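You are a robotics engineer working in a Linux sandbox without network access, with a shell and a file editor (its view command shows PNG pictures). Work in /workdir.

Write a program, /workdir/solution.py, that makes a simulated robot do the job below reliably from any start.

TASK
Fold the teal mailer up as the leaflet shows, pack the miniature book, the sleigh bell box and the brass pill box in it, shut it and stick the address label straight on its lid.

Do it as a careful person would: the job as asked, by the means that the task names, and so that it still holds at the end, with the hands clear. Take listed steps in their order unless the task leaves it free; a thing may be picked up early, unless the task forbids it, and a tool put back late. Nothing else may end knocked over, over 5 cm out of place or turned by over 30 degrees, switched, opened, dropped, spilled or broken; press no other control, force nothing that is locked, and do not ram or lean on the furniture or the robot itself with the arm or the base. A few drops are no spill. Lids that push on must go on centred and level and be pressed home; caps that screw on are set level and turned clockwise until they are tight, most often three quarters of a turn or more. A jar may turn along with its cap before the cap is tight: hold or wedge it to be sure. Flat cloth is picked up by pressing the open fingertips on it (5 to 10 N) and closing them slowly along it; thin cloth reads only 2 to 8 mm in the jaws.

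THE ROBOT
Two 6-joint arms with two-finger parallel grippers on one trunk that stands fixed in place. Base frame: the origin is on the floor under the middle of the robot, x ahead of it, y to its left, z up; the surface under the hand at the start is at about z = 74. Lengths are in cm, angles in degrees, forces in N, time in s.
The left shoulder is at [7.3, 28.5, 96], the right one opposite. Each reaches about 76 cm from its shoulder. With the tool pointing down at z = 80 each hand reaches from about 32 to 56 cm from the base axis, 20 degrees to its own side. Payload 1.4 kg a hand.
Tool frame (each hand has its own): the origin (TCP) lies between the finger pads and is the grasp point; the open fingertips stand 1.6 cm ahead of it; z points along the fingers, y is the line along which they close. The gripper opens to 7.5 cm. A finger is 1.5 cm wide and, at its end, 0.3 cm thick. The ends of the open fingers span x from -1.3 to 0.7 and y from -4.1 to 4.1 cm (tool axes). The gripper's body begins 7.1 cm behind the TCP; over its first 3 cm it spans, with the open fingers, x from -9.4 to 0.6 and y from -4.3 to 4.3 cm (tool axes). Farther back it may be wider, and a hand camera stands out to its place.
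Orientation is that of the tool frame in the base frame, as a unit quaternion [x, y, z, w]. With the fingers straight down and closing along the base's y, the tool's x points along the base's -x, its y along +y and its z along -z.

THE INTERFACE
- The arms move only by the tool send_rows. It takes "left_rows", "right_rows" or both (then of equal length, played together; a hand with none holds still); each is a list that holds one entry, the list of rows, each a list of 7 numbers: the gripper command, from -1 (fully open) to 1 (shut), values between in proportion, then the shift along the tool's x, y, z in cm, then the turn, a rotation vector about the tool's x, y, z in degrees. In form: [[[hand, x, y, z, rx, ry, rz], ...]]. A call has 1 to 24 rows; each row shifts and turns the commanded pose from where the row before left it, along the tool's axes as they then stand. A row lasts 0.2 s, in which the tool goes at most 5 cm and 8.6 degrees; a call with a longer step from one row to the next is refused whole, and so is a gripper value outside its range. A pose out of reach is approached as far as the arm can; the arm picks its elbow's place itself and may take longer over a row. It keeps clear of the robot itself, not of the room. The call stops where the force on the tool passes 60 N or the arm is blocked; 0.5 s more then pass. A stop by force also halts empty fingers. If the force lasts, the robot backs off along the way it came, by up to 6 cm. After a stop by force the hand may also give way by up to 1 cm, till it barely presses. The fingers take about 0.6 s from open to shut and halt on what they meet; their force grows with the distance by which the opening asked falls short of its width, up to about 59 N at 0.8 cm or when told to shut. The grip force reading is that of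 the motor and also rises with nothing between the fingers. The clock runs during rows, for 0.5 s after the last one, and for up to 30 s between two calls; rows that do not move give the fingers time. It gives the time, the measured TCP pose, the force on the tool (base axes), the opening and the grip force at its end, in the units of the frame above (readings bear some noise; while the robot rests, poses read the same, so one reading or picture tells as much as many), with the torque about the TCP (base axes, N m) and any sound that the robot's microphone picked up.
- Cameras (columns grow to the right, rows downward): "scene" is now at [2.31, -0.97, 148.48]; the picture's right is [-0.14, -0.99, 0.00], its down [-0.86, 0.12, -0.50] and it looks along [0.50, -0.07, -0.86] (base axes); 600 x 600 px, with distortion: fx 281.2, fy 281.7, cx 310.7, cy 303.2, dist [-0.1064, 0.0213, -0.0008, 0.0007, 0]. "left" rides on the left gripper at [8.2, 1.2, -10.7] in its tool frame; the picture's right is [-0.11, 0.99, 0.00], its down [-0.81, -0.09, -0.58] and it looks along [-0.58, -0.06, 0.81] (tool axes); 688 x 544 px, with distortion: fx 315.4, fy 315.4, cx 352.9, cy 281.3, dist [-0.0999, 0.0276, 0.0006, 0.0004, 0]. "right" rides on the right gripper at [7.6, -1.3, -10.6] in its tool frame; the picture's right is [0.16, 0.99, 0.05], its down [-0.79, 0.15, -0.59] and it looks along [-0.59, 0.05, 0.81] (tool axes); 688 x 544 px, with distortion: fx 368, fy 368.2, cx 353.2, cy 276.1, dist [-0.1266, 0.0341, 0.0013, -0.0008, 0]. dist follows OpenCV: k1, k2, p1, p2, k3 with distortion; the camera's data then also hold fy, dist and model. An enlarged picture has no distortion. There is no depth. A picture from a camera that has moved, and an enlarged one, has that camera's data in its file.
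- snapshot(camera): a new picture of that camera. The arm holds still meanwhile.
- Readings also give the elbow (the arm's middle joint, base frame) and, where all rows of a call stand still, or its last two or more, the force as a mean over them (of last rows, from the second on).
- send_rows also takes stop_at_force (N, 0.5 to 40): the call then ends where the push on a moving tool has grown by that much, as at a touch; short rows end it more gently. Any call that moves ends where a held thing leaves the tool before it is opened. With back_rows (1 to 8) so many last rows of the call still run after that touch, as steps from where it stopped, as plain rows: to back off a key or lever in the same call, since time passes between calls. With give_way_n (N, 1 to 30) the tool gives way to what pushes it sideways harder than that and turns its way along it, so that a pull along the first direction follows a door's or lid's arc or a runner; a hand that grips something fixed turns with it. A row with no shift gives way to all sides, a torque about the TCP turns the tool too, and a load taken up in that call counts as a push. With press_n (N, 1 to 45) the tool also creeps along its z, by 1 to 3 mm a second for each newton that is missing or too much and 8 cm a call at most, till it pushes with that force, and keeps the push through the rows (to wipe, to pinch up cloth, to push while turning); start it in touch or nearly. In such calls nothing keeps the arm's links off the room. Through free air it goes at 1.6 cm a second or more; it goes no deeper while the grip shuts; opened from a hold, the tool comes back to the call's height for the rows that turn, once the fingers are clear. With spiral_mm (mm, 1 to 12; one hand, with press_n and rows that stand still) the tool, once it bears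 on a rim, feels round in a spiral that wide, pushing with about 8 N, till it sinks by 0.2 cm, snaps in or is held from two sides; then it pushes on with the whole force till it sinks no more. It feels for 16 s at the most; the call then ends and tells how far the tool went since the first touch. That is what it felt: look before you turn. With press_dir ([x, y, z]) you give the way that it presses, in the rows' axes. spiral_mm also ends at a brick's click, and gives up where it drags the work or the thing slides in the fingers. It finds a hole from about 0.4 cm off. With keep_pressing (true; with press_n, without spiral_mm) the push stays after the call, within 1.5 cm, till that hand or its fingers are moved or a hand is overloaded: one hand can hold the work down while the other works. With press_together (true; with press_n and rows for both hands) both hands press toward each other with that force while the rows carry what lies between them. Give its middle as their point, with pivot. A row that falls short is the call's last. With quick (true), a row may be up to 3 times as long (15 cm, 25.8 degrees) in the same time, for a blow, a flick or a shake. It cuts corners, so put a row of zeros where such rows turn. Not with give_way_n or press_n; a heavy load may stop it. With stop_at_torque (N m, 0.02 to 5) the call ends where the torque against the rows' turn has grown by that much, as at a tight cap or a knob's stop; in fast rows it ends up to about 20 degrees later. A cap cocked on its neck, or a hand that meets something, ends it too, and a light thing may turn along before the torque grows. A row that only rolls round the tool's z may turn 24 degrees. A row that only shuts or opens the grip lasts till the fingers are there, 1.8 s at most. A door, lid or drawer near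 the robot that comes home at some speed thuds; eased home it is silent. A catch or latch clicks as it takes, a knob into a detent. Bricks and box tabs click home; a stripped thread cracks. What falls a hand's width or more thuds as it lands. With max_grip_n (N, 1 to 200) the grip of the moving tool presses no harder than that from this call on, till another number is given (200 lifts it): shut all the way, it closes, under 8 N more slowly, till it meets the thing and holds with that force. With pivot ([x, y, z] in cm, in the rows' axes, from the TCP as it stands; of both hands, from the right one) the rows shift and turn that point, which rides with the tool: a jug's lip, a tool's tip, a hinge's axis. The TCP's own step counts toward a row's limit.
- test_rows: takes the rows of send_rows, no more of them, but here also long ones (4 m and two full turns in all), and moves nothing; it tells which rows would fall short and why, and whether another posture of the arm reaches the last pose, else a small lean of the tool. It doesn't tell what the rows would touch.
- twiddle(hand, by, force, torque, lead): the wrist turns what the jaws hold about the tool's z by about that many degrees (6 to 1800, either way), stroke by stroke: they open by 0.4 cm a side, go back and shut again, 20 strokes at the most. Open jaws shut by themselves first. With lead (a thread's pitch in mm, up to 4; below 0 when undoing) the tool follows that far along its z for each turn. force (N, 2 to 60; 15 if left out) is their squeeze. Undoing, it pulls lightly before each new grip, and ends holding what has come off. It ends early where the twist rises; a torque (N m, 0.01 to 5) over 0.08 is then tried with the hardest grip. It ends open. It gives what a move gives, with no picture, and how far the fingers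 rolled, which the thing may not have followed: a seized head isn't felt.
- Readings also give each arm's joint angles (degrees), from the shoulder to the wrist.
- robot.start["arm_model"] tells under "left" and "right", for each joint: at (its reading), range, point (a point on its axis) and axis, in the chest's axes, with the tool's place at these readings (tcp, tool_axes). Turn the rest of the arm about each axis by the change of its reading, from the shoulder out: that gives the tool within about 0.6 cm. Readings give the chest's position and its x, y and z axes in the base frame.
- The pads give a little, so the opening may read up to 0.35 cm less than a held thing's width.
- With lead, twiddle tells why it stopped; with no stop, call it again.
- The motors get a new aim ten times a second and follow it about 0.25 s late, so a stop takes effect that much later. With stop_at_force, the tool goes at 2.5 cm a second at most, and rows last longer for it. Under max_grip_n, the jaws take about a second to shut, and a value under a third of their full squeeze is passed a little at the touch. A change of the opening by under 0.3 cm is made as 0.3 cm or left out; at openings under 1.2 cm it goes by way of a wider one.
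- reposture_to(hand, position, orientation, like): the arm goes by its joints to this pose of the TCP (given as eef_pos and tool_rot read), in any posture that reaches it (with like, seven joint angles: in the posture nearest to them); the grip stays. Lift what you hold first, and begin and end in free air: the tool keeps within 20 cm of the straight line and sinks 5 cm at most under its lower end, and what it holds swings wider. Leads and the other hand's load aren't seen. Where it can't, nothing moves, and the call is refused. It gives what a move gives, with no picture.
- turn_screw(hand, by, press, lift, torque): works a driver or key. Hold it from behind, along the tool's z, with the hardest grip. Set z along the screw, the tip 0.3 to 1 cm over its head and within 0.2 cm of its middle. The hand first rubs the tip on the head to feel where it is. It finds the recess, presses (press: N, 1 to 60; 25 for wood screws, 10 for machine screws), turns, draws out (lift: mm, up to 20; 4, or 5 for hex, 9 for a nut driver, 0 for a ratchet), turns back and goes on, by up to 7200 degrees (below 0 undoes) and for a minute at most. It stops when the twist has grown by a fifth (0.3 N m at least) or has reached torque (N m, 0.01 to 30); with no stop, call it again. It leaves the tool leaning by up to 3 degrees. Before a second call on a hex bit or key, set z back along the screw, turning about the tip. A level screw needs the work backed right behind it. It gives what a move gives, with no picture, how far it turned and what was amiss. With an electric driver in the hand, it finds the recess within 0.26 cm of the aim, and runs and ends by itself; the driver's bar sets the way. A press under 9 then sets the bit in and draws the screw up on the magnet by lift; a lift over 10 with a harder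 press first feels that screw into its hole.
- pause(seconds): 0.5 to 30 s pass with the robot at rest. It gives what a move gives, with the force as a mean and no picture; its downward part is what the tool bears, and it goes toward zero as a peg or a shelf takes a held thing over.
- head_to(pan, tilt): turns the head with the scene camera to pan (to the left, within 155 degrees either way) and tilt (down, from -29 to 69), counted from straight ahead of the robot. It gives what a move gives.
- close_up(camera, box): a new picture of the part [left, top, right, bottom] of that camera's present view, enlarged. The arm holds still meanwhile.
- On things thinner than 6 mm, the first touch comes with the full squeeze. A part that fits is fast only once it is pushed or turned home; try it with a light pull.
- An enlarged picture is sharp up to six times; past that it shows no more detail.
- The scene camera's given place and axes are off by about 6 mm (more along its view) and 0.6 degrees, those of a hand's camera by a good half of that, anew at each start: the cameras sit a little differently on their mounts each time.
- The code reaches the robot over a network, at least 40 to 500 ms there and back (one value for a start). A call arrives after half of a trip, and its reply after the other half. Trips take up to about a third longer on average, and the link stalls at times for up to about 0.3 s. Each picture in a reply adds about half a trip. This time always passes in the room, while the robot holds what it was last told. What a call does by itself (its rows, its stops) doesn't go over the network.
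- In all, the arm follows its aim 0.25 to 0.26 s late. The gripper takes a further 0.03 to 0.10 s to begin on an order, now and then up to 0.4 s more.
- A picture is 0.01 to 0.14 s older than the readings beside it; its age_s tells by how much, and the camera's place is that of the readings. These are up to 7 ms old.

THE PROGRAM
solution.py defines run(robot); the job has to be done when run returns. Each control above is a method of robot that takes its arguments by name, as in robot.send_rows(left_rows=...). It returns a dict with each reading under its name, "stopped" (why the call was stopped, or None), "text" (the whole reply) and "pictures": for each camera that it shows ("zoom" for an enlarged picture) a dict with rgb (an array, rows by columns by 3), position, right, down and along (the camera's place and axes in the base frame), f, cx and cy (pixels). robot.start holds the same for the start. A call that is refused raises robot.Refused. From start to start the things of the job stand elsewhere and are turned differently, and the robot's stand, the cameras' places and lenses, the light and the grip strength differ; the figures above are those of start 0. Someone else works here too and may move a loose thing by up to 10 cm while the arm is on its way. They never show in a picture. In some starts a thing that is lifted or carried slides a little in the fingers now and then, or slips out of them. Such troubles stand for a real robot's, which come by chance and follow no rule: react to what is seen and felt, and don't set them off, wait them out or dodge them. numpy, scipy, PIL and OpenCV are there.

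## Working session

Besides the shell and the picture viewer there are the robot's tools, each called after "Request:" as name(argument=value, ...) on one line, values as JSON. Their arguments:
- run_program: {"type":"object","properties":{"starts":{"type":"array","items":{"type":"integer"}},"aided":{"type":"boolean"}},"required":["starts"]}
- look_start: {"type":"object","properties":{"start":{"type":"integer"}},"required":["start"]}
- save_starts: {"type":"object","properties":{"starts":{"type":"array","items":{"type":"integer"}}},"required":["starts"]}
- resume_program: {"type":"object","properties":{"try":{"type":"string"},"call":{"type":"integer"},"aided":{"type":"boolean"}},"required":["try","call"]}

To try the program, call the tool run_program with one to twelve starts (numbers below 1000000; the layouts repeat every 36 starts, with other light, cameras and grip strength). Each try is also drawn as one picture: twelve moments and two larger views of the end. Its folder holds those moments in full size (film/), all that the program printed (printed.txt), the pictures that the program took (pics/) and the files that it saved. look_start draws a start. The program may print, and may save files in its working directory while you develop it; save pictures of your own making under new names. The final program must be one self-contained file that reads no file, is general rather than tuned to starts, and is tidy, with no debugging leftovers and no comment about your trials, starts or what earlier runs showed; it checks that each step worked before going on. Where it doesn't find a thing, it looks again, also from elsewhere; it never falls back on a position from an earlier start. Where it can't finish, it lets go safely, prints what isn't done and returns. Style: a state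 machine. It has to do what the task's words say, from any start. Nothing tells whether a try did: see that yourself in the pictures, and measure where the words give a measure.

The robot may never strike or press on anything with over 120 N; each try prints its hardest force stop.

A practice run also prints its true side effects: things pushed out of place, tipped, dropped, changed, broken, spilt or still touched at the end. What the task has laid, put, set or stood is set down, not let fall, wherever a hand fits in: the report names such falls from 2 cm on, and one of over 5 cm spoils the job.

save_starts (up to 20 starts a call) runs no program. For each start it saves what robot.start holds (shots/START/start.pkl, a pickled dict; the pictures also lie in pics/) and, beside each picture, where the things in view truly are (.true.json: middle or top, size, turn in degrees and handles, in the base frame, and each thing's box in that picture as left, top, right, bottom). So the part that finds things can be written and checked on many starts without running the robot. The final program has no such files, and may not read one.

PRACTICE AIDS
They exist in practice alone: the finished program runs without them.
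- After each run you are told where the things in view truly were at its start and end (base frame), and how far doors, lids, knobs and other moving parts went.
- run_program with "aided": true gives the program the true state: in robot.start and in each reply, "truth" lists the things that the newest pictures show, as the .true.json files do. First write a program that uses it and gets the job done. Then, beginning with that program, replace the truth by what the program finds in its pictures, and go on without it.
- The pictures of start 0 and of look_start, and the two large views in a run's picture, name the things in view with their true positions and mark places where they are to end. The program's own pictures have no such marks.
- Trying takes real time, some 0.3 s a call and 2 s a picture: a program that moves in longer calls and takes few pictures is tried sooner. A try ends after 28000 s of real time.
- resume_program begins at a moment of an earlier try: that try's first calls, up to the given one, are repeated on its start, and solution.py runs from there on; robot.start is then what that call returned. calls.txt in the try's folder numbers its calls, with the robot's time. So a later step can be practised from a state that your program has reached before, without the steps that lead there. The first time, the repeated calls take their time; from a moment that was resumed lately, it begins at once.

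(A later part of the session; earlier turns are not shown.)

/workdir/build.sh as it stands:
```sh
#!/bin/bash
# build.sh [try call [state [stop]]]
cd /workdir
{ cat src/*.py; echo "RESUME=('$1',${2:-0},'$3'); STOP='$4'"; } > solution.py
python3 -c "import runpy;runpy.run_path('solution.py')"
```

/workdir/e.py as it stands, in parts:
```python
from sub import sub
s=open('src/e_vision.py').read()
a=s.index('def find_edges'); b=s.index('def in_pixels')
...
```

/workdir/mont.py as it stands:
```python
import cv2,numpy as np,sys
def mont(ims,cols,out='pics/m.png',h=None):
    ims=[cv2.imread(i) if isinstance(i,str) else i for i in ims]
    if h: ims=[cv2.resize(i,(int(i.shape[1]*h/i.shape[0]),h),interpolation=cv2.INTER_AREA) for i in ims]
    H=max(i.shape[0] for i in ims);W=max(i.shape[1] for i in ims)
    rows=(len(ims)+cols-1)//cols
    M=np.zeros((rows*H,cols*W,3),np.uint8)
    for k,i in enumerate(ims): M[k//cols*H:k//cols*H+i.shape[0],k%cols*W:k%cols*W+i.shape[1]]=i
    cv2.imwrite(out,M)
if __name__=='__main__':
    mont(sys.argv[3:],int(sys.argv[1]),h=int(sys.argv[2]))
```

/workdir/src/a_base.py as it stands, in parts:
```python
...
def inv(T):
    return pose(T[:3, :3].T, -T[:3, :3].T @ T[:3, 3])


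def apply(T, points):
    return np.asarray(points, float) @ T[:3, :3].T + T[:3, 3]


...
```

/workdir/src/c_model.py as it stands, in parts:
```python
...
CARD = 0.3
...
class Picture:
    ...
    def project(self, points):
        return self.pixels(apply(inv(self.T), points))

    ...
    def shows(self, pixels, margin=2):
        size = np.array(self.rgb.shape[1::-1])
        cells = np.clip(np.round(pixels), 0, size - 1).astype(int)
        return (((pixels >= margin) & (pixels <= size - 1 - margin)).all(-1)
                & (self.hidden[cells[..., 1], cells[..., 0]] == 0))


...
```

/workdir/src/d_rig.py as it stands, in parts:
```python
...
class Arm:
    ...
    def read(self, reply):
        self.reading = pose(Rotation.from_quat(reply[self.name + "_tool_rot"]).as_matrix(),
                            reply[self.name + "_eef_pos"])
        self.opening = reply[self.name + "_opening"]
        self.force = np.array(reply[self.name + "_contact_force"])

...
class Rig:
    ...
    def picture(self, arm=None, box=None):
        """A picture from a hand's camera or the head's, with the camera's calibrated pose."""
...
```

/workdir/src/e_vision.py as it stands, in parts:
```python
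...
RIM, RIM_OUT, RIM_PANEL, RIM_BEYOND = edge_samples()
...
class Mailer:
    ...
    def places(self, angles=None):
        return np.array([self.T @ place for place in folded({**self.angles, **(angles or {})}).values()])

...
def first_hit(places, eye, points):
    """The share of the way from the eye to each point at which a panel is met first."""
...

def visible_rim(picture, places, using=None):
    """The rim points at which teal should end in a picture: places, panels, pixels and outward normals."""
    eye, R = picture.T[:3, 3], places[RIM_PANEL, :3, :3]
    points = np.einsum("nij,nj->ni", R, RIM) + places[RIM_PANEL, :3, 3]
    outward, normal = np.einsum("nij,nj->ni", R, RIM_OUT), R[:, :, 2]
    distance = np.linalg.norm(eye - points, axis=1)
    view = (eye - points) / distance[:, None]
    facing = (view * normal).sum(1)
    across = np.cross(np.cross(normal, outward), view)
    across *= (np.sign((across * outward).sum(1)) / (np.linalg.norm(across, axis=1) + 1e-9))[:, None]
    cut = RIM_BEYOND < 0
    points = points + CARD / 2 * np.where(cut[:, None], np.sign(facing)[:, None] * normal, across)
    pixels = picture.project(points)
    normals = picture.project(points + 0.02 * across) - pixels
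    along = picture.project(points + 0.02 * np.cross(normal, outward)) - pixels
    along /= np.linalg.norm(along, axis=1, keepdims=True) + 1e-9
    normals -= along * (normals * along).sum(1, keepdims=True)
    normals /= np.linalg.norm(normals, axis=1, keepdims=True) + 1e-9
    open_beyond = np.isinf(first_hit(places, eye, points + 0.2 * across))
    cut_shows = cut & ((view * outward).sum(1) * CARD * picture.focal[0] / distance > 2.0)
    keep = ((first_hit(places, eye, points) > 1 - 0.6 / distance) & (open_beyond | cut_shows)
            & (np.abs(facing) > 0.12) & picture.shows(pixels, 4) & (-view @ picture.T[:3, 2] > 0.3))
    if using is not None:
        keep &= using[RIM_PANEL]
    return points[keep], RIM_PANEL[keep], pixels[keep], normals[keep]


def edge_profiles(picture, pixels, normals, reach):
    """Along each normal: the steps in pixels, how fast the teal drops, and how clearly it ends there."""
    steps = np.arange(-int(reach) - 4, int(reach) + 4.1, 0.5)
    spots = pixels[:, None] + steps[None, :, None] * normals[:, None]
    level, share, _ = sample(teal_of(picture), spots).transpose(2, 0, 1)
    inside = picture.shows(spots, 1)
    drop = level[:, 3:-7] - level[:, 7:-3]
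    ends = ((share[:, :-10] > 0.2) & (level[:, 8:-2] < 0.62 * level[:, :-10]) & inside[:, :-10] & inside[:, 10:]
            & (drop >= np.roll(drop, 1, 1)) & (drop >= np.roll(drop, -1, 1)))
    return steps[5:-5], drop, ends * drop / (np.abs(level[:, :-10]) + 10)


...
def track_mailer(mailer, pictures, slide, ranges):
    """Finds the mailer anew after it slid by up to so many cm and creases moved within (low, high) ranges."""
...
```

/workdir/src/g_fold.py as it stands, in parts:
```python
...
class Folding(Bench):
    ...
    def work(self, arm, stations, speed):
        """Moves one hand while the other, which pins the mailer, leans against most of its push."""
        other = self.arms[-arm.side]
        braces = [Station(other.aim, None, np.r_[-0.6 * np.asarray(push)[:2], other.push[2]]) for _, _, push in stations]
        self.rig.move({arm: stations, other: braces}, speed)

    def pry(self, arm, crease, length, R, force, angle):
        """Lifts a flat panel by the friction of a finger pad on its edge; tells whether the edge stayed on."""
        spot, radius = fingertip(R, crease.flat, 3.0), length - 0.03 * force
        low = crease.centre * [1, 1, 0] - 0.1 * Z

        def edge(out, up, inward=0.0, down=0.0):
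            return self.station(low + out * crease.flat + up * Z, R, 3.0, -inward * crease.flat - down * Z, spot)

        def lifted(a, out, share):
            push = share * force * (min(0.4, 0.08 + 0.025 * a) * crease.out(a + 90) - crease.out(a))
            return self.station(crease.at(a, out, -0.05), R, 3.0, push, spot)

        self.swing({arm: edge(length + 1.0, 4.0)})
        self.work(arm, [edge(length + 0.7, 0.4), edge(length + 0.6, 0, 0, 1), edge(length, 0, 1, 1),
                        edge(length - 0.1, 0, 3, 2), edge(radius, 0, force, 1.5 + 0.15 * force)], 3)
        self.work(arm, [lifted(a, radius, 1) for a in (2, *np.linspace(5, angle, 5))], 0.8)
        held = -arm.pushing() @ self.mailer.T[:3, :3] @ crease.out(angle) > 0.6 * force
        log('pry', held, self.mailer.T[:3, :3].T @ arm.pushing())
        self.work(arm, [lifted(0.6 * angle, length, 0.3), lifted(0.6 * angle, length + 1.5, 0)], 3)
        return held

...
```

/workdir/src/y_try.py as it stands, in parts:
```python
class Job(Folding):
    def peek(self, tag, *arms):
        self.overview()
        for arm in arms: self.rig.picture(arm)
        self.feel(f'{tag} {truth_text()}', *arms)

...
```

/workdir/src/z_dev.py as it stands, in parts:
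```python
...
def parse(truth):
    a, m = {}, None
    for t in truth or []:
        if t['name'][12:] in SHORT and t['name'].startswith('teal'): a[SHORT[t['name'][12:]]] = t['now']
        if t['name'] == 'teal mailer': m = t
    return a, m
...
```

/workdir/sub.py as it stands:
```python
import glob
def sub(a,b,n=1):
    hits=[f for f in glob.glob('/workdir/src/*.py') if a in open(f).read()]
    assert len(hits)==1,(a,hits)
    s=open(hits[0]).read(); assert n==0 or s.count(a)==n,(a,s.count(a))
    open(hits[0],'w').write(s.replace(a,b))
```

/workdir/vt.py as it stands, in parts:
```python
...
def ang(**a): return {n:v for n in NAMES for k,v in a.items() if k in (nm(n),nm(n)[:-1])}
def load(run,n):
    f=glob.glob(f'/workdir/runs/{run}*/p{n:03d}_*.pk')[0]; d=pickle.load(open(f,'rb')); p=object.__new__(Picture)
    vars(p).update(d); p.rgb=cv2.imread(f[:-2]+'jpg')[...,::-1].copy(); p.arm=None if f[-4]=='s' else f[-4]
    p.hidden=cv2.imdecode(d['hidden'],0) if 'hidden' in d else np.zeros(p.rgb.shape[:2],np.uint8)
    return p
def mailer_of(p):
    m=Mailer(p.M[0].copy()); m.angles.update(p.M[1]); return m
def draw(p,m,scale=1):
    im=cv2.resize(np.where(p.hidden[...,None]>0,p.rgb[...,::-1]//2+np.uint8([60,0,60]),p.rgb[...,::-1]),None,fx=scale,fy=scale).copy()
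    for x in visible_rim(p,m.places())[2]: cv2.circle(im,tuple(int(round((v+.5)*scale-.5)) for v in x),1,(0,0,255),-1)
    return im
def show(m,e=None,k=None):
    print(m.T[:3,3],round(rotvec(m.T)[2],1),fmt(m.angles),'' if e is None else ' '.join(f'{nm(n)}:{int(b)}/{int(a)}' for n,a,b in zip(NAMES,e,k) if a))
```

```bash
cd /workdir && ./lg
```

```text
10:02:18
runs/030_start15
[160] STATE square_up cpu 0.33
[161] LOOK [40.32 -0.35] -97.3 front=81 back=75 498/515 | true  @40.8,-0.5,-98
[164] short [-0.28 -0.4  -0.  ] [ 0.14 -0.25 -0.  ]
[165] short [-0.22 -0.33 -0.  ] [ 0.11 -0.18 -0.  ]
[170] LOOK [40.25 -0.83] -94.8 front=81 back=75 489/515 | true  @40.8,-1.0,-95
[171] STATE fold_ears cpu 1.22
[179] over front=80 back=74 FEr=158 @40.8,-0.9,-95 | [ 6.1 -4.   1.6] [-0.8 -0.6 -0.4] 0.0
[186] over front=80 back=71 FEr=94 BEr=162 @40.8,-0.9,-95 | [5.6 4.8 1.7] [0.9 0.3 0.8] 0.0
[192] LOOK [40.31 -0.87] -94.8 front=79 back=72 FEr=99 BEr=88 455/479 | true FEr=94 @40.8,-1.0,-95
[193] STATE ears_left cpu 2.24
[201] over front=78 back=71 FEl=161 FEr=94 BEr=96 @40.8,-1.0,-95 | [-5.9 -4.2  1.6] [-0.  -0.6 -0. ] 0.0
[205] TEXT ['the left forearm leant on something, up to 5 N']
[208] over front=78 back=67 FEl=95 BEl=157 FEr=94 BEr=96 @40.8,-1.0,-95 | [-5.8  4.7  1.9] [ 1.5  1.8 -0.5] 0.0
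[214] LOOK [40.36 -0.88] -94.7 front=78 back=68 FEl=96 BEl=112 FEr=98 BEr=88 429/501 back:4/16 BEl:0/14 FEr:5/11 BEr:0/8 | true FEr=94 @40.9,-1.0,-95
[215] STATE raise_side cpu 3.29
[222] pry False [ 0.46 -0.34  1.78]
[227] up front=78 back=67 FEl=95 BEl=93 FEr=94 BEr=96 @40.9,-1.0,-95 | [ 8.2 -0.3 10.4] [ 1.2 -0.7  2.2] 0.0
[231] LOOK [40.42 -0.91] -94.7 front=78 back=68 FEl=97 BEl=112 FEr=98 BEr=88 423/492 back:5/16 BEl:3/27 BEr:0/10 | true front=78 back=67 FEr=94 BEr=96 @40.9,-1.0,-95
[232] STATE press_ears cpu 3.97
[236] above FEl=95 BEl=93 FEr=94 BEr=96 @40.9,-1.0,-95 | [-8.3  0.6  7.2] [-0.4 -0.1  0.4] 7.33
[239] on back=67 FEl=95 BEl=93 FEr=94 @39.5,-0.4,-92 | [-8.8 -0.1  5.3] [-0.3 -0.1 -6.4] 7.33
[242] pressed front=92 FEl=95 BEl=93 FEr=94 @39.9,-0.5,-93 | [-8.8 -1.   5. ] [  0.4   0.8 -14.1] 4.39
[245] LOOK [39.37 -0.4 ] -92.6 front=92 back=69 FEl=96 BEl=112 FEr=97 BEr=88 694/893 back:14/37 tuck:46/86 BEl:16/31 BEr:1/38 | true front=92 FEl=95 BEl=93 FEr=94 @39.9,-0.5,-93
[246] STATE roll_side cpu 5.02
[249] up front=92 back=67 FEl=95 BEl=93 FEr=94 BEr=96 @39.9,-0.5,-93 | [ 6.2 -0.   9.6] [ 1.3 -1.1  3. ] 0.0
[252] 55 front=92 FEl=95 BEl=93 FEr=94 BEr=96 @39.9,-0.5,-93 | [ 8.9 -0.3  7.9] [ 0.4 -0.4  1.4] 7.48
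[255] 95 front=92 FEl=95 BEl=93 FEr=94 BEr=96 @39.9,-0.5,-93 | [ 9.1 -0.4  4.8] [ 0.6 -0.8  2.4] 7.48
[258] 135 front=92 FEl=95 BEl=93 FEr=94 BEr=96 @39.9,-0.5,-93 | [ 8.3 -0.6  2.5] [ 0.2 -0.8  2.5] 4.22
[261] 178 front=92 FEl=95 BEl=93 FEr=94 BEr=96 @39.9,-0.5,-93 | [ 9.5 -0.5  1.3] [-0.  -1.   3.4] 1.22
[264] squeezed front=92 FEl=94 BEl=93 FEr=91 BEr=96 @39.9,-0.6,-93 | [ 9.3 -0.4  1.3] [ 0.5 -1.2  3.7] 0.24
[267] free front=92 back=67 FEl=94 BEl=93 FEr=91 BEr=96 @39.9,-0.6,-93 | [ 9.4 -0.2  9.7] [-0.1 -0.3  0.8] 7.5
[271] LOOK [39.4  -0.44] -92.6 front=81 back=68 FEl=96 BEl=111 Or=90 Tr=90 Ir=90 FEr=96 BEr=88 Wr=3 350/479 back:5/20 BEl:4/33 Tr:0/25 FEr:3/19 BEr:0/13 | true FEr=91 @39.9,-0.6,-93
[272] END next
```

```bash
cd /workdir && cat > t.py <<'EOF'
from vt import *
ims=[]
for n in (214,227,236,245):
    p=load('030',n); m=mailer_of(p); m.angles.update(ang(back=67,FEl=95,BEl=93,FEr=94,BEr=96)); m.angles.update(parse(p.truth)[0])
    if n==245: m.T=load('030',249).M[0]
    ims.append(draw(p,m,2)[400:1050,150:1050] if n==214 else draw(p,m,1.2))
mont(ims,2)
EOF
python3 t.py
```

```text
(no output)
```

View /workdir/pics/m.png

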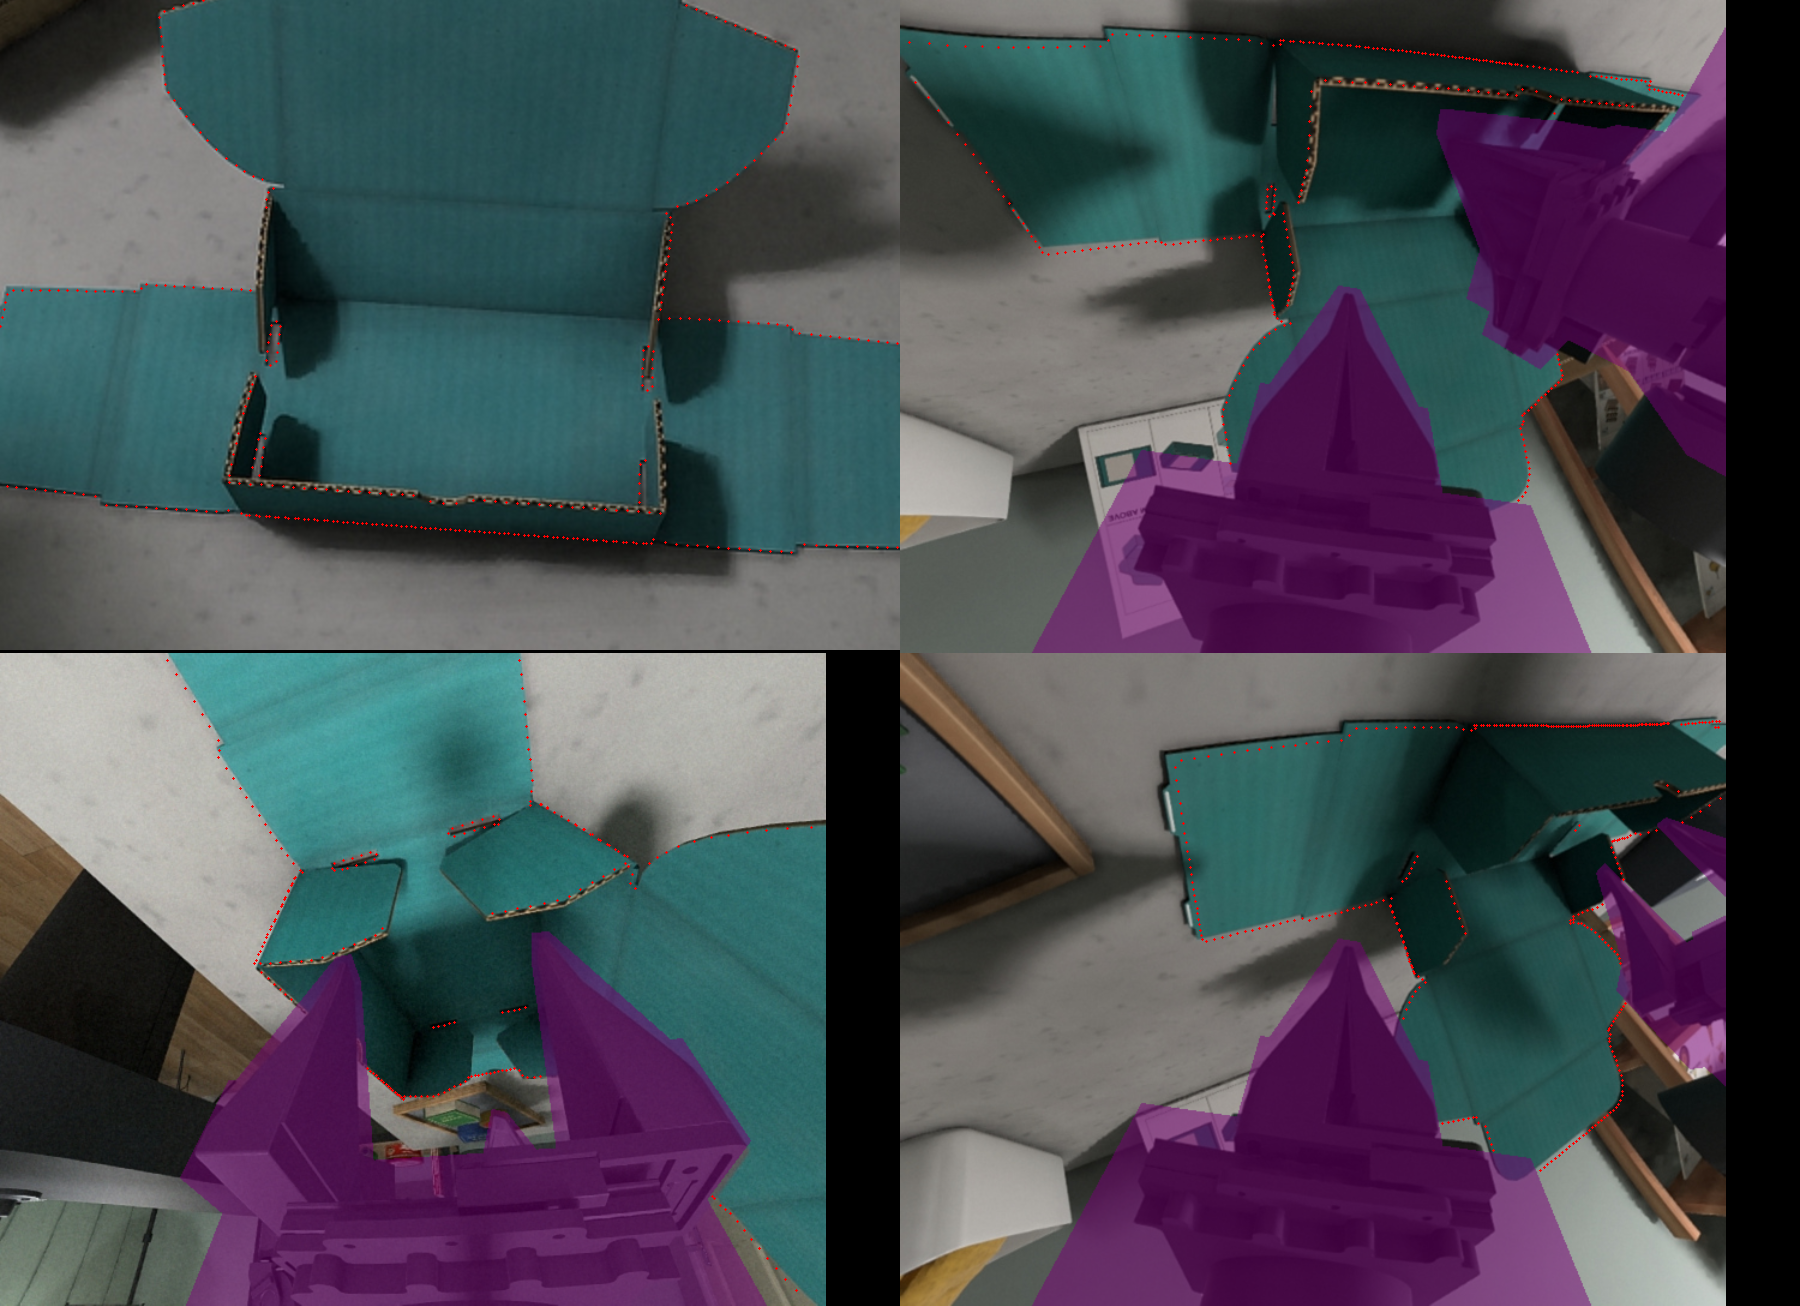

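```bash
cd /workdir && python3 - <<'EOF'
from sub import sub
s=open('src/e_vision.py').read()
a=s.index('def visible_rim'); b=s.index('def edge_profiles')
s=s[:a]+'''def visible_rim(picture, places, using=None):
    """The rim points at which teal should end in a picture: places, panels, pixels and normals.

    Teal ends at the mailer's outline, and on both sides of the brown stripe of a cut edge.
    """
    def dot(a, b):
        return (a * b).sum(1, keepdims=True)

    def units(vectors):
        return vectors / (np.sqrt(dot(vectors, vectors)) + 1e-9)

    chosen = np.arange(len(RIM)) if using is None else np.flatnonzero(using[RIM_PANEL])
    eye, panel, cut = picture.T[:3, 3], RIM_PANEL[chosen], RIM_BEYOND[chosen, None] < 0
    R = places[panel, :3, :3]
    middles = np.einsum("nij,nj->ni", R, RIM[chosen]) + places[panel, :3, 3]
    outward, normal = np.einsum("nij,nj->ni", R, RIM_OUT[chosen]), R[:, :, 2]
    distance, view, tangent = np.linalg.norm(eye - middles, axis=1), units(eye - middles), np.cross(normal, outward)
    across, facing = units(np.cross(tangent, view)), dot(view, normal)
    striped = cut[:, 0] & (dot(view, outward)[:, 0] * CARD * picture.focal[0] / distance > 2.0)
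    away, through = across * np.sign(dot(across, outward)), across * np.sign(dot(across, normal))
    kinds = [(~striped & (np.abs(facing[:, 0]) > 0.12), np.where(cut, np.sign(facing) * normal, away), away),
             (striped, -normal, through), (striped, normal, -through)]
    rows = np.concatenate([np.flatnonzero(mask) for mask, _, _ in kinds])
    points = middles[rows] + CARD / 2 * np.vstack([offset[mask] for mask, offset, _ in kinds])
    across = np.vstack([way[mask] for mask, _, way in kinds])
    pixels = picture.project(points)
    normals = picture.project(points + 0.02 * across) - pixels
    along = units(picture.project(points + 0.02 * tangent[rows]) - pixels)
    normals = units(normals - along * dot(normals, along))
    beside = first_hit(places, eye, points + np.where(striped[rows, None], -0.2, 0.2) * across)
    keep = ((first_hit(places, eye, points) > 1 - 0.6 / distance[rows]) & (np.isfinite(beside) == striped[rows])
            & picture.shows(pixels, 4) & (-view[rows] @ picture.T[:3, 2] > 0.3))
    return points[keep], panel[rows][keep], pixels[keep], normals[keep]


'''+s[b:]
open('src/e_vision.py','w').write(s)
sub('''        self.work(arm, [edge(length + 0.7, 0.4), edge(length + 0.6, 0, 0, 1), edge(length, 0, 1, 1),
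                        edge(length - 0.1, 0, 3, 2), edge(radius, 0, force, 1.5 + 0.15 * force)], 3)
''','''        self.work(arm, [edge(length + 0.7, 0.4), edge(length + 0.6, 0, 0, 1)], 3)
        self.peek('down', arm)
        self.work(arm, [edge(length, 0, 1, 1), edge(length - 0.1, 0, 3, 2), edge(radius, 0, force, 1.5 + 0.15 * force)], 3)
        self.peek('pushed', arm)
''')
EOF
./build.sh 030_start15 215 raise_side press_ears; cat > t.py <<'EOF'
from vt import *
for r,n in (('030',214),('030',192),('025',185),('030',271)):
    p=load(r,n); m=mailer_of(p); m.angles.update(ang(Or=0,Tr=0,Ir=0))
    e,k=track_mailer(m,[p],1.5,{n:(-10,130) for n in ang(FE=0,BE=0,front=0,back=0)}); show(m,e,k)
EOF
python3 t.py
```

```text
[40.36 -0.86 74.65] -94.8 front=78 back=68 lid=1 tuck=1 Ol=-2 Tl=2 Il=2 FEl=96 BEl=93 Or=-1 FEr=95 BEr=97 Wr=2 floor:69/74 front:118/122 back:0/16 lid:2/4 tuck:54/55 Ol:26/26 Tl:2/2 Il:43/49 FEl:23/29 BEl:19/21 Wl:33/33 Or:27/27 Tr:2/2 Ir:42/49 FEr:23/24 BEr:19/21 Wr:31/33
[40.31 -0.86 74.65] -94.9 front=79 back=72 tuck=1 Ol=-2 Tl=2 Il=2 FEl=-1 Or=-1 FEr=95 BEr=97 Wr=2 floor:78/82 front:120/121 back:0/13 lid:2/4 tuck:52/55 Ol:16/16 Tl:2/2 Il:42/49 FEl:36/36 BEl:17/17 Wl:33/33 Or:27/27 Tr:2/2 Ir:42/49 FEr:23/24 BEr:25/28 Wr:32/33
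[40.36 -0.29 74.65] -97.4 front=77 back=69 tuck=2 Ol=-2 Tl=2 Il=2 FEl=-1 FEr=103 BEr=93 Wr=1 floor:72/78 front:119/121 back:0/13 lid:2/4 tuck:54/55 Ol:12/12 Tl:2/2 Il:44/49 FEl:36/36 BEl:18/18 Wl:32/33 Or:27/27 Tr:2/2 Ir:42/49 FEr:23/24 BEr:22/22 Wr:32/33
[39.39 -0.43 74.65] -92.7 front=82 back=68 tuck=1 Ol=-2 Tl=2 Il=2 FEl=96 BEl=93 Or=-1 FEr=92 BEr=96 Wr=2 floor:65/72 front:116/120 back:2/25 lid:2/4 tuck:52/55 Ol:26/26 Tl:2/2 Il:44/49 FEl:21/28 BEl:25/26 Wl:33/33 Or:27/27 Tr:2/2 Ir:16/16 FEr:23/24 BEr:23/25 Wr:33/33
```

Request:
resume_program(try="030_start15", call=215, aided=true)

```text
start 15: the program ran to its end; ended at 491 s after 22 calls; force stops 0; side effects: none; picture: runs/031_start15/film.png
truly, at the start (base frame, cm): teal mailer middle [42.3, 0.6, 74.4], turned -102.0 degrees; miniature book middle [30.2, -32.8, 75.7], turned 15.0 degrees; teal mailer inside top [42.7, 0.6, 74.5], turned -102.0 degrees; sleigh bell box middle [31.5, -45.4, 75.8], turned -6.0 degrees; brass pill box middle [34.5, -39.5, 75.7], turned -63.0 degrees; address label middle [44.6, 35.9, 81.7], turned -89.0 degrees; order tray middle [32.0, -39.6, 74.9], turned -169.0 degrees; teal mailer right inner wall middle [38.1, -18.8, 74.4], turned to 0.0 degrees (shut 90.0, open 0.0); label feeder middle [48.3, 35.9, 78.0], turned -89.0 degrees; teal mailer right wall top middle [38.8, -15.5, 74.4], turned to 0.0 degrees (shut 90.0, open 0.0); teal mailer right front ear middle [31.0, -9.3, 74.4], turned to -0.0 degrees (shut 90.0, open 0.0); teal mailer right outer wall middle [39.6, -12.1, 74.4], turned to -0.0 degrees (shut 90.0, open 0.0); teal mailer left inner wall middle [46.5, 20.1, 74.4], turned to 0.0 degrees (shut 90.0, open 0.0); teal mailer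 right back ear middle [48.5, -13.1, 74.4], turned to 0.0 degrees (shut 90.0, open 0.0); teal mailer left front ear middle [36.2, 14.4, 74.4], turned to -0.0 degrees (shut 90.0, open 0.0); mailing carton left flap middle [62.1, 33.3, 83.6], turned to 7.0 degrees (shut -90.0, open 60.0)
truly, at the end (base frame, cm): teal mailer middle [41.0, -1.0, 74.4], turned -95.0 degrees; miniature book middle [30.2, -32.8, 75.7], turned 15.0 degrees; teal mailer inside top [41.4, -1.0, 74.5], turned -95.0 degrees; sleigh bell box middle [31.5, -45.4, 75.8], turned -6.0 degrees; brass pill box middle [34.5, -39.5, 75.7], turned -63.0 degrees; address label middle [44.6, 35.9, 81.7], turned -89.0 degrees; teal mailer right inner wall middle [39.2, -20.8, 74.4], turned to 0.0 degrees (shut 90.0, open 0.0); teal mailer right wall top middle [39.5, -17.4, 74.4], turned to -0.0 degrees (shut 90.0, open 0.0); teal mailer right outer wall middle [39.8, -13.9, 74.4], turned to 0.0 degrees (shut 90.0, open 0.0); teal mailer right front ear middle [36.2, -9.9, 77.9], turned to 93.5 degrees (shut 90.0, open 0.0); teal mailer right back ear middle [44.8, -10.6, 78.2], turned to 95.5 degrees (shut 90.0, open 0.0); teal mailer right lid wing middle [50.5, -12.9, 85.6], turned to 2.0 degrees (shut 90.0, open 0.0); teal mailer front wall middle [34.4, -0.4, 77.5], turned to 78.3 degrees (shut 90.0, open 0.0); teal mailer back wall middle [48.1, -1.6, 77.3], turned to 66.9 degrees (shut 90.0, open 0.0); teal mailer lid middle [51.5, -1.9, 85.5], turned to 0.5 degrees (shut 90.0, open 0.0); order tray middle [32.0, -39.6, 74.9], turned -169.0 degrees
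truly, parts that move: teal mailer right inner wall turns from 90 (shut) to 0 (open) degrees: 0 at the start, 0 to 0 on the way, 0 at the end; teal mailer right wall top turns from 90 (shut) to 0 (open) degrees: 0 at the start, 0 to 0 on the way, -0 at the end; teal mailer right front ear turns from 90 (shut) to 0 (open) degrees: -0 at the start, -1.1 to 158.4 on the way, 93.5 at the end; teal mailer right outer wall turns from 90 (shut) to 0 (open) degrees: -0 at the start, -0 to 0.3 on the way, 0 at the end; teal mailer left inner wall turns from 90 (shut) to 0 (open) degrees: 0 at the start, 0 to 0.1 on the way, 0.1 at the end; teal mailer right back ear turns from 90 (shut) to 0 (open) degrees: 0 at the start, -1.3 to 161.6 on the way, 95.5 at the end; teal mailer left front ear turns from 90 (shut) to 0 (open) degrees: -0 at the start, -1.1 to 161.1 on the way, 95 at the end; mailing carton left flap turns from -90 (shut) to 60 (open) degrees: 7 at the start, 7 to 7 on the way, 7 at the end
```

```bash
cd /workdir && ./lg
```

```text
10:07:30
runs/031_start15
[215] STATE raise_side cpu 0.42
[222] down front=78 back=67 FEl=95 BEl=93 FEr=94 BEr=96 @40.9,-1.0,-95 | [22.1 -0.1  0.2] [-0.3  0.3 -1.9] 2.96
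[225] pushed front=78 back=67 FEl=95 BEl=93 FEr=94 BEr=96 @40.9,-1.0,-95 | [21.3  0.   0.2] [-5.8  0.1 -3.1] 2.99
[227] pry False [ 0.16 -0.16  0.75]
[232] up front=78 back=67 FEl=95 BEl=93 FEr=94 BEr=96 @40.9,-1.0,-95 | [ 8.2 -0.1 10.3] [ 1.3 -0.8  2.6] 0.0
[236] LOOK [40.48 -0.87] -94.6 front=78 back=68 FEl=96 BEl=112 FEr=95 BEr=88 496/596 back:4/16 BEl:3/41 BEr:1/22 | true front=78 back=67 FEr=94 BEr=96 @41.0,-1.0,-95
[237] END press_ears
```

```bash
cd /workdir && cat > t.py <<'EOF'
from vt import *
ims=[]
for r,n in (('031',222),('031',225),('027',194)):
    p=load(r,n); m=mailer_of(p); T,o=p.hands[1]
    print(apply(inv(m.T)@T,[[x,s*o/2,1.6] for s in (-1,1) for x in (.62,-.38)]).round(2).tolist())
    im=(255*(p.rgb[170:300,240:400,::-1]/255)**.6).astype('u1')
    ims.append(cv2.resize(im,None,fx=3.5,fy=3.5,interpolation=cv2.INTER_CUBIC))
mont(ims,3)
EOF
python3 t.py
```

```text
[[23.54, -0.61, -0.11], [23.55, 0.38, 0.03], [20.62, -0.65, 0.41], [20.63, 0.34, 0.54]]
[[22.74, -0.48, -0.08], [22.74, 0.51, 0.06], [19.79, -0.53, 0.43], [19.8, 0.46, 0.57]]
[[22.63, -0.49, 1.13], [22.64, 0.5, 1.27], [19.63, -0.53, 1.63], [19.64, 0.46, 1.77]]
```

View /workdir/pics/m.png

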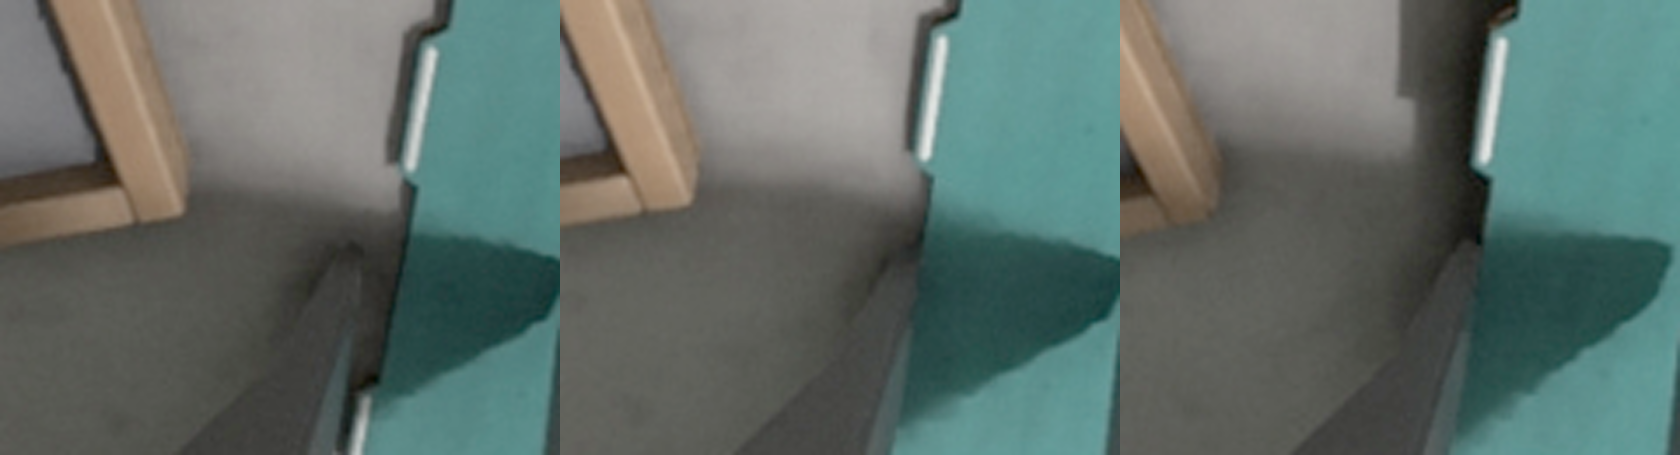

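```bash
cd /workdir && wc -l src/*.py && cat build.sh && cat src/a_base.py src/b_arm.py
```

```text
   44 src/a_base.py
   50 src/b_arm.py
  112 src/c_model.py
  212 src/d_rig.py
  297 src/e_vision.py
  114 src/f_job.py
  302 src/g_fold.py
   10 src/y_try.py
   72 src/z_dev.py
 1213 total
#!/bin/bash
# build.sh [try call [state [stop]]]
cd /workdir
{ cat src/*.py; echo "RESUME=('$1',${2:-0},'$3'); STOP='$4'"; } > solution.py
python3 -c "import runpy;runpy.run_path('solution.py')"
import math
from collections import namedtuple
from functools import partial
from itertools import product

import numpy as np
import cv2
from scipy.spatial.transform import Rotation
from scipy.optimize import least_squares

HANDS = ("left", "right")
X, Y, Z = np.eye(3)


def unit(v):
    v = np.asarray(v, float)
    return v / np.linalg.norm(v)


def turn(axis, degrees):
    return cv2.Rodrigues(np.radians(degrees) * np.asarray(axis, float))[0]


def rotvec(R):
    return np.degrees(Rotation.from_matrix(R[:3, :3]).as_rotvec())


def pose(R=np.eye(3), p=(0, 0, 0)):
    T = np.eye(4)
    T[:3, :3], T[:3, 3] = R, p
    return T


def inv(T):
    return pose(T[:3, :3].T, -T[:3, :3].T @ T[:3, 3])


def apply(T, points):
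    return np.asarray(points, float) @ T[:3, :3].T + T[:3, 3]


def about(point, axis, degrees):
    R = turn(axis, degrees)
    return pose(R, point - R @ np.asarray(point, float))


DOWN = np.diag([-1.0, 1.0, -1.0])


class Kinematics:
    """One arm's chain (a swivel, three pitch joints, a side tilt, a roll), sized from the robot's model."""

    def __init__(self, start, hand):
        model = start["arm_model"][hand]
        used = [i for i, (low, high) in enumerate(model["range"]) if high > low]
        points = np.array(model["point"])[used] + start["chest position"]
        at, tilt_axis = np.array(model["at"])[used], unit(model["axis"][used[4]])
        self.range = np.array(model["range"])[used]
        self.range[4] -= self.range[4].mean()
        self.base = np.r_[points[0, :2], points[1, 2]]
        wrist = points[4] + tilt_axis * ((points[3] - points[4]) @ tilt_axis)
        self.lengths = np.linalg.norm(np.diff([self.base, *points[1:4], wrist], axis=0), axis=1)
        self.crook = np.degrees(np.arccos(unit(points[3] - points[2])[2])) - at[1] - at[2]
        self.wrist = np.array(model["tool_axes"]) @ (wrist - model["tcp"] - start["chest position"])

    def chain(self, q):
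        """The tool's pose, and a point and the direction of each joint's axis."""
        swivel = turn(Z, q[0])
        pitches = np.radians([90, q[1], q[1] + q[2] + self.crook, q[1] + q[2] + q[3]])
        links = self.lengths[:, None] * (np.outer(np.sin(pitches), swivel[:, 0]) + np.outer(np.cos(pitches), Z))
        joints = self.base + np.cumsum(links, axis=0)
        R = swivel @ turn(Y, q[1] + q[2] + q[3]) @ turn(X, q[4])
        axes = np.array([Z, swivel[:, 1], swivel[:, 1], swivel[:, 1], R[:, 0], R[:, 2]])
        R = R @ turn(Z, q[5])
        return pose(R, joints[3] - R @ self.wrist), np.array([self.base, *joints, joints[3]]), axes

    def solve(self, T, zeros=0.0):
        """Joint angles for a pose, and their least distance from a joint's end (negative out of reach)."""
        wrist = apply(T, self.wrist) - self.base
        swivel = math.degrees(math.atan2(wrist[1], wrist[0]))
        R = turn(Z, -swivel) @ T[:3, :3]
        pitch = math.pi - math.atan2(R[0, 2], -R[2, 2])
        tilt = -math.asin(max(-1.0, min(1.0, R[1, 2])))
        roll = math.atan2(R[1, 0], R[1, 1])
        offset, upper, fore, neck = self.lengths
        out = math.hypot(wrist[0], wrist[1]) - offset - neck * math.sin(pitch)
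        up = wrist[2] - neck * math.cos(pitch)
        stretch = (out * out + up * up - upper * upper - fore * fore) / (2 * upper * fore)
        elbow = math.acos(max(-1.0, min(1.0, stretch)))
        shoulder = math.atan2(out, up) - math.atan2(fore * math.sin(elbow), upper + fore * math.cos(elbow))
        elbow -= math.radians(self.crook)
        q = np.r_[swivel, np.degrees([shoulder, elbow, pitch - shoulder - elbow, tilt, roll])] - zeros
        spare = min((q - self.range[:, 0]).min(), (self.range[:, 1] - q).min(), 200 * (1 - abs(stretch)))
        return q, spare
```

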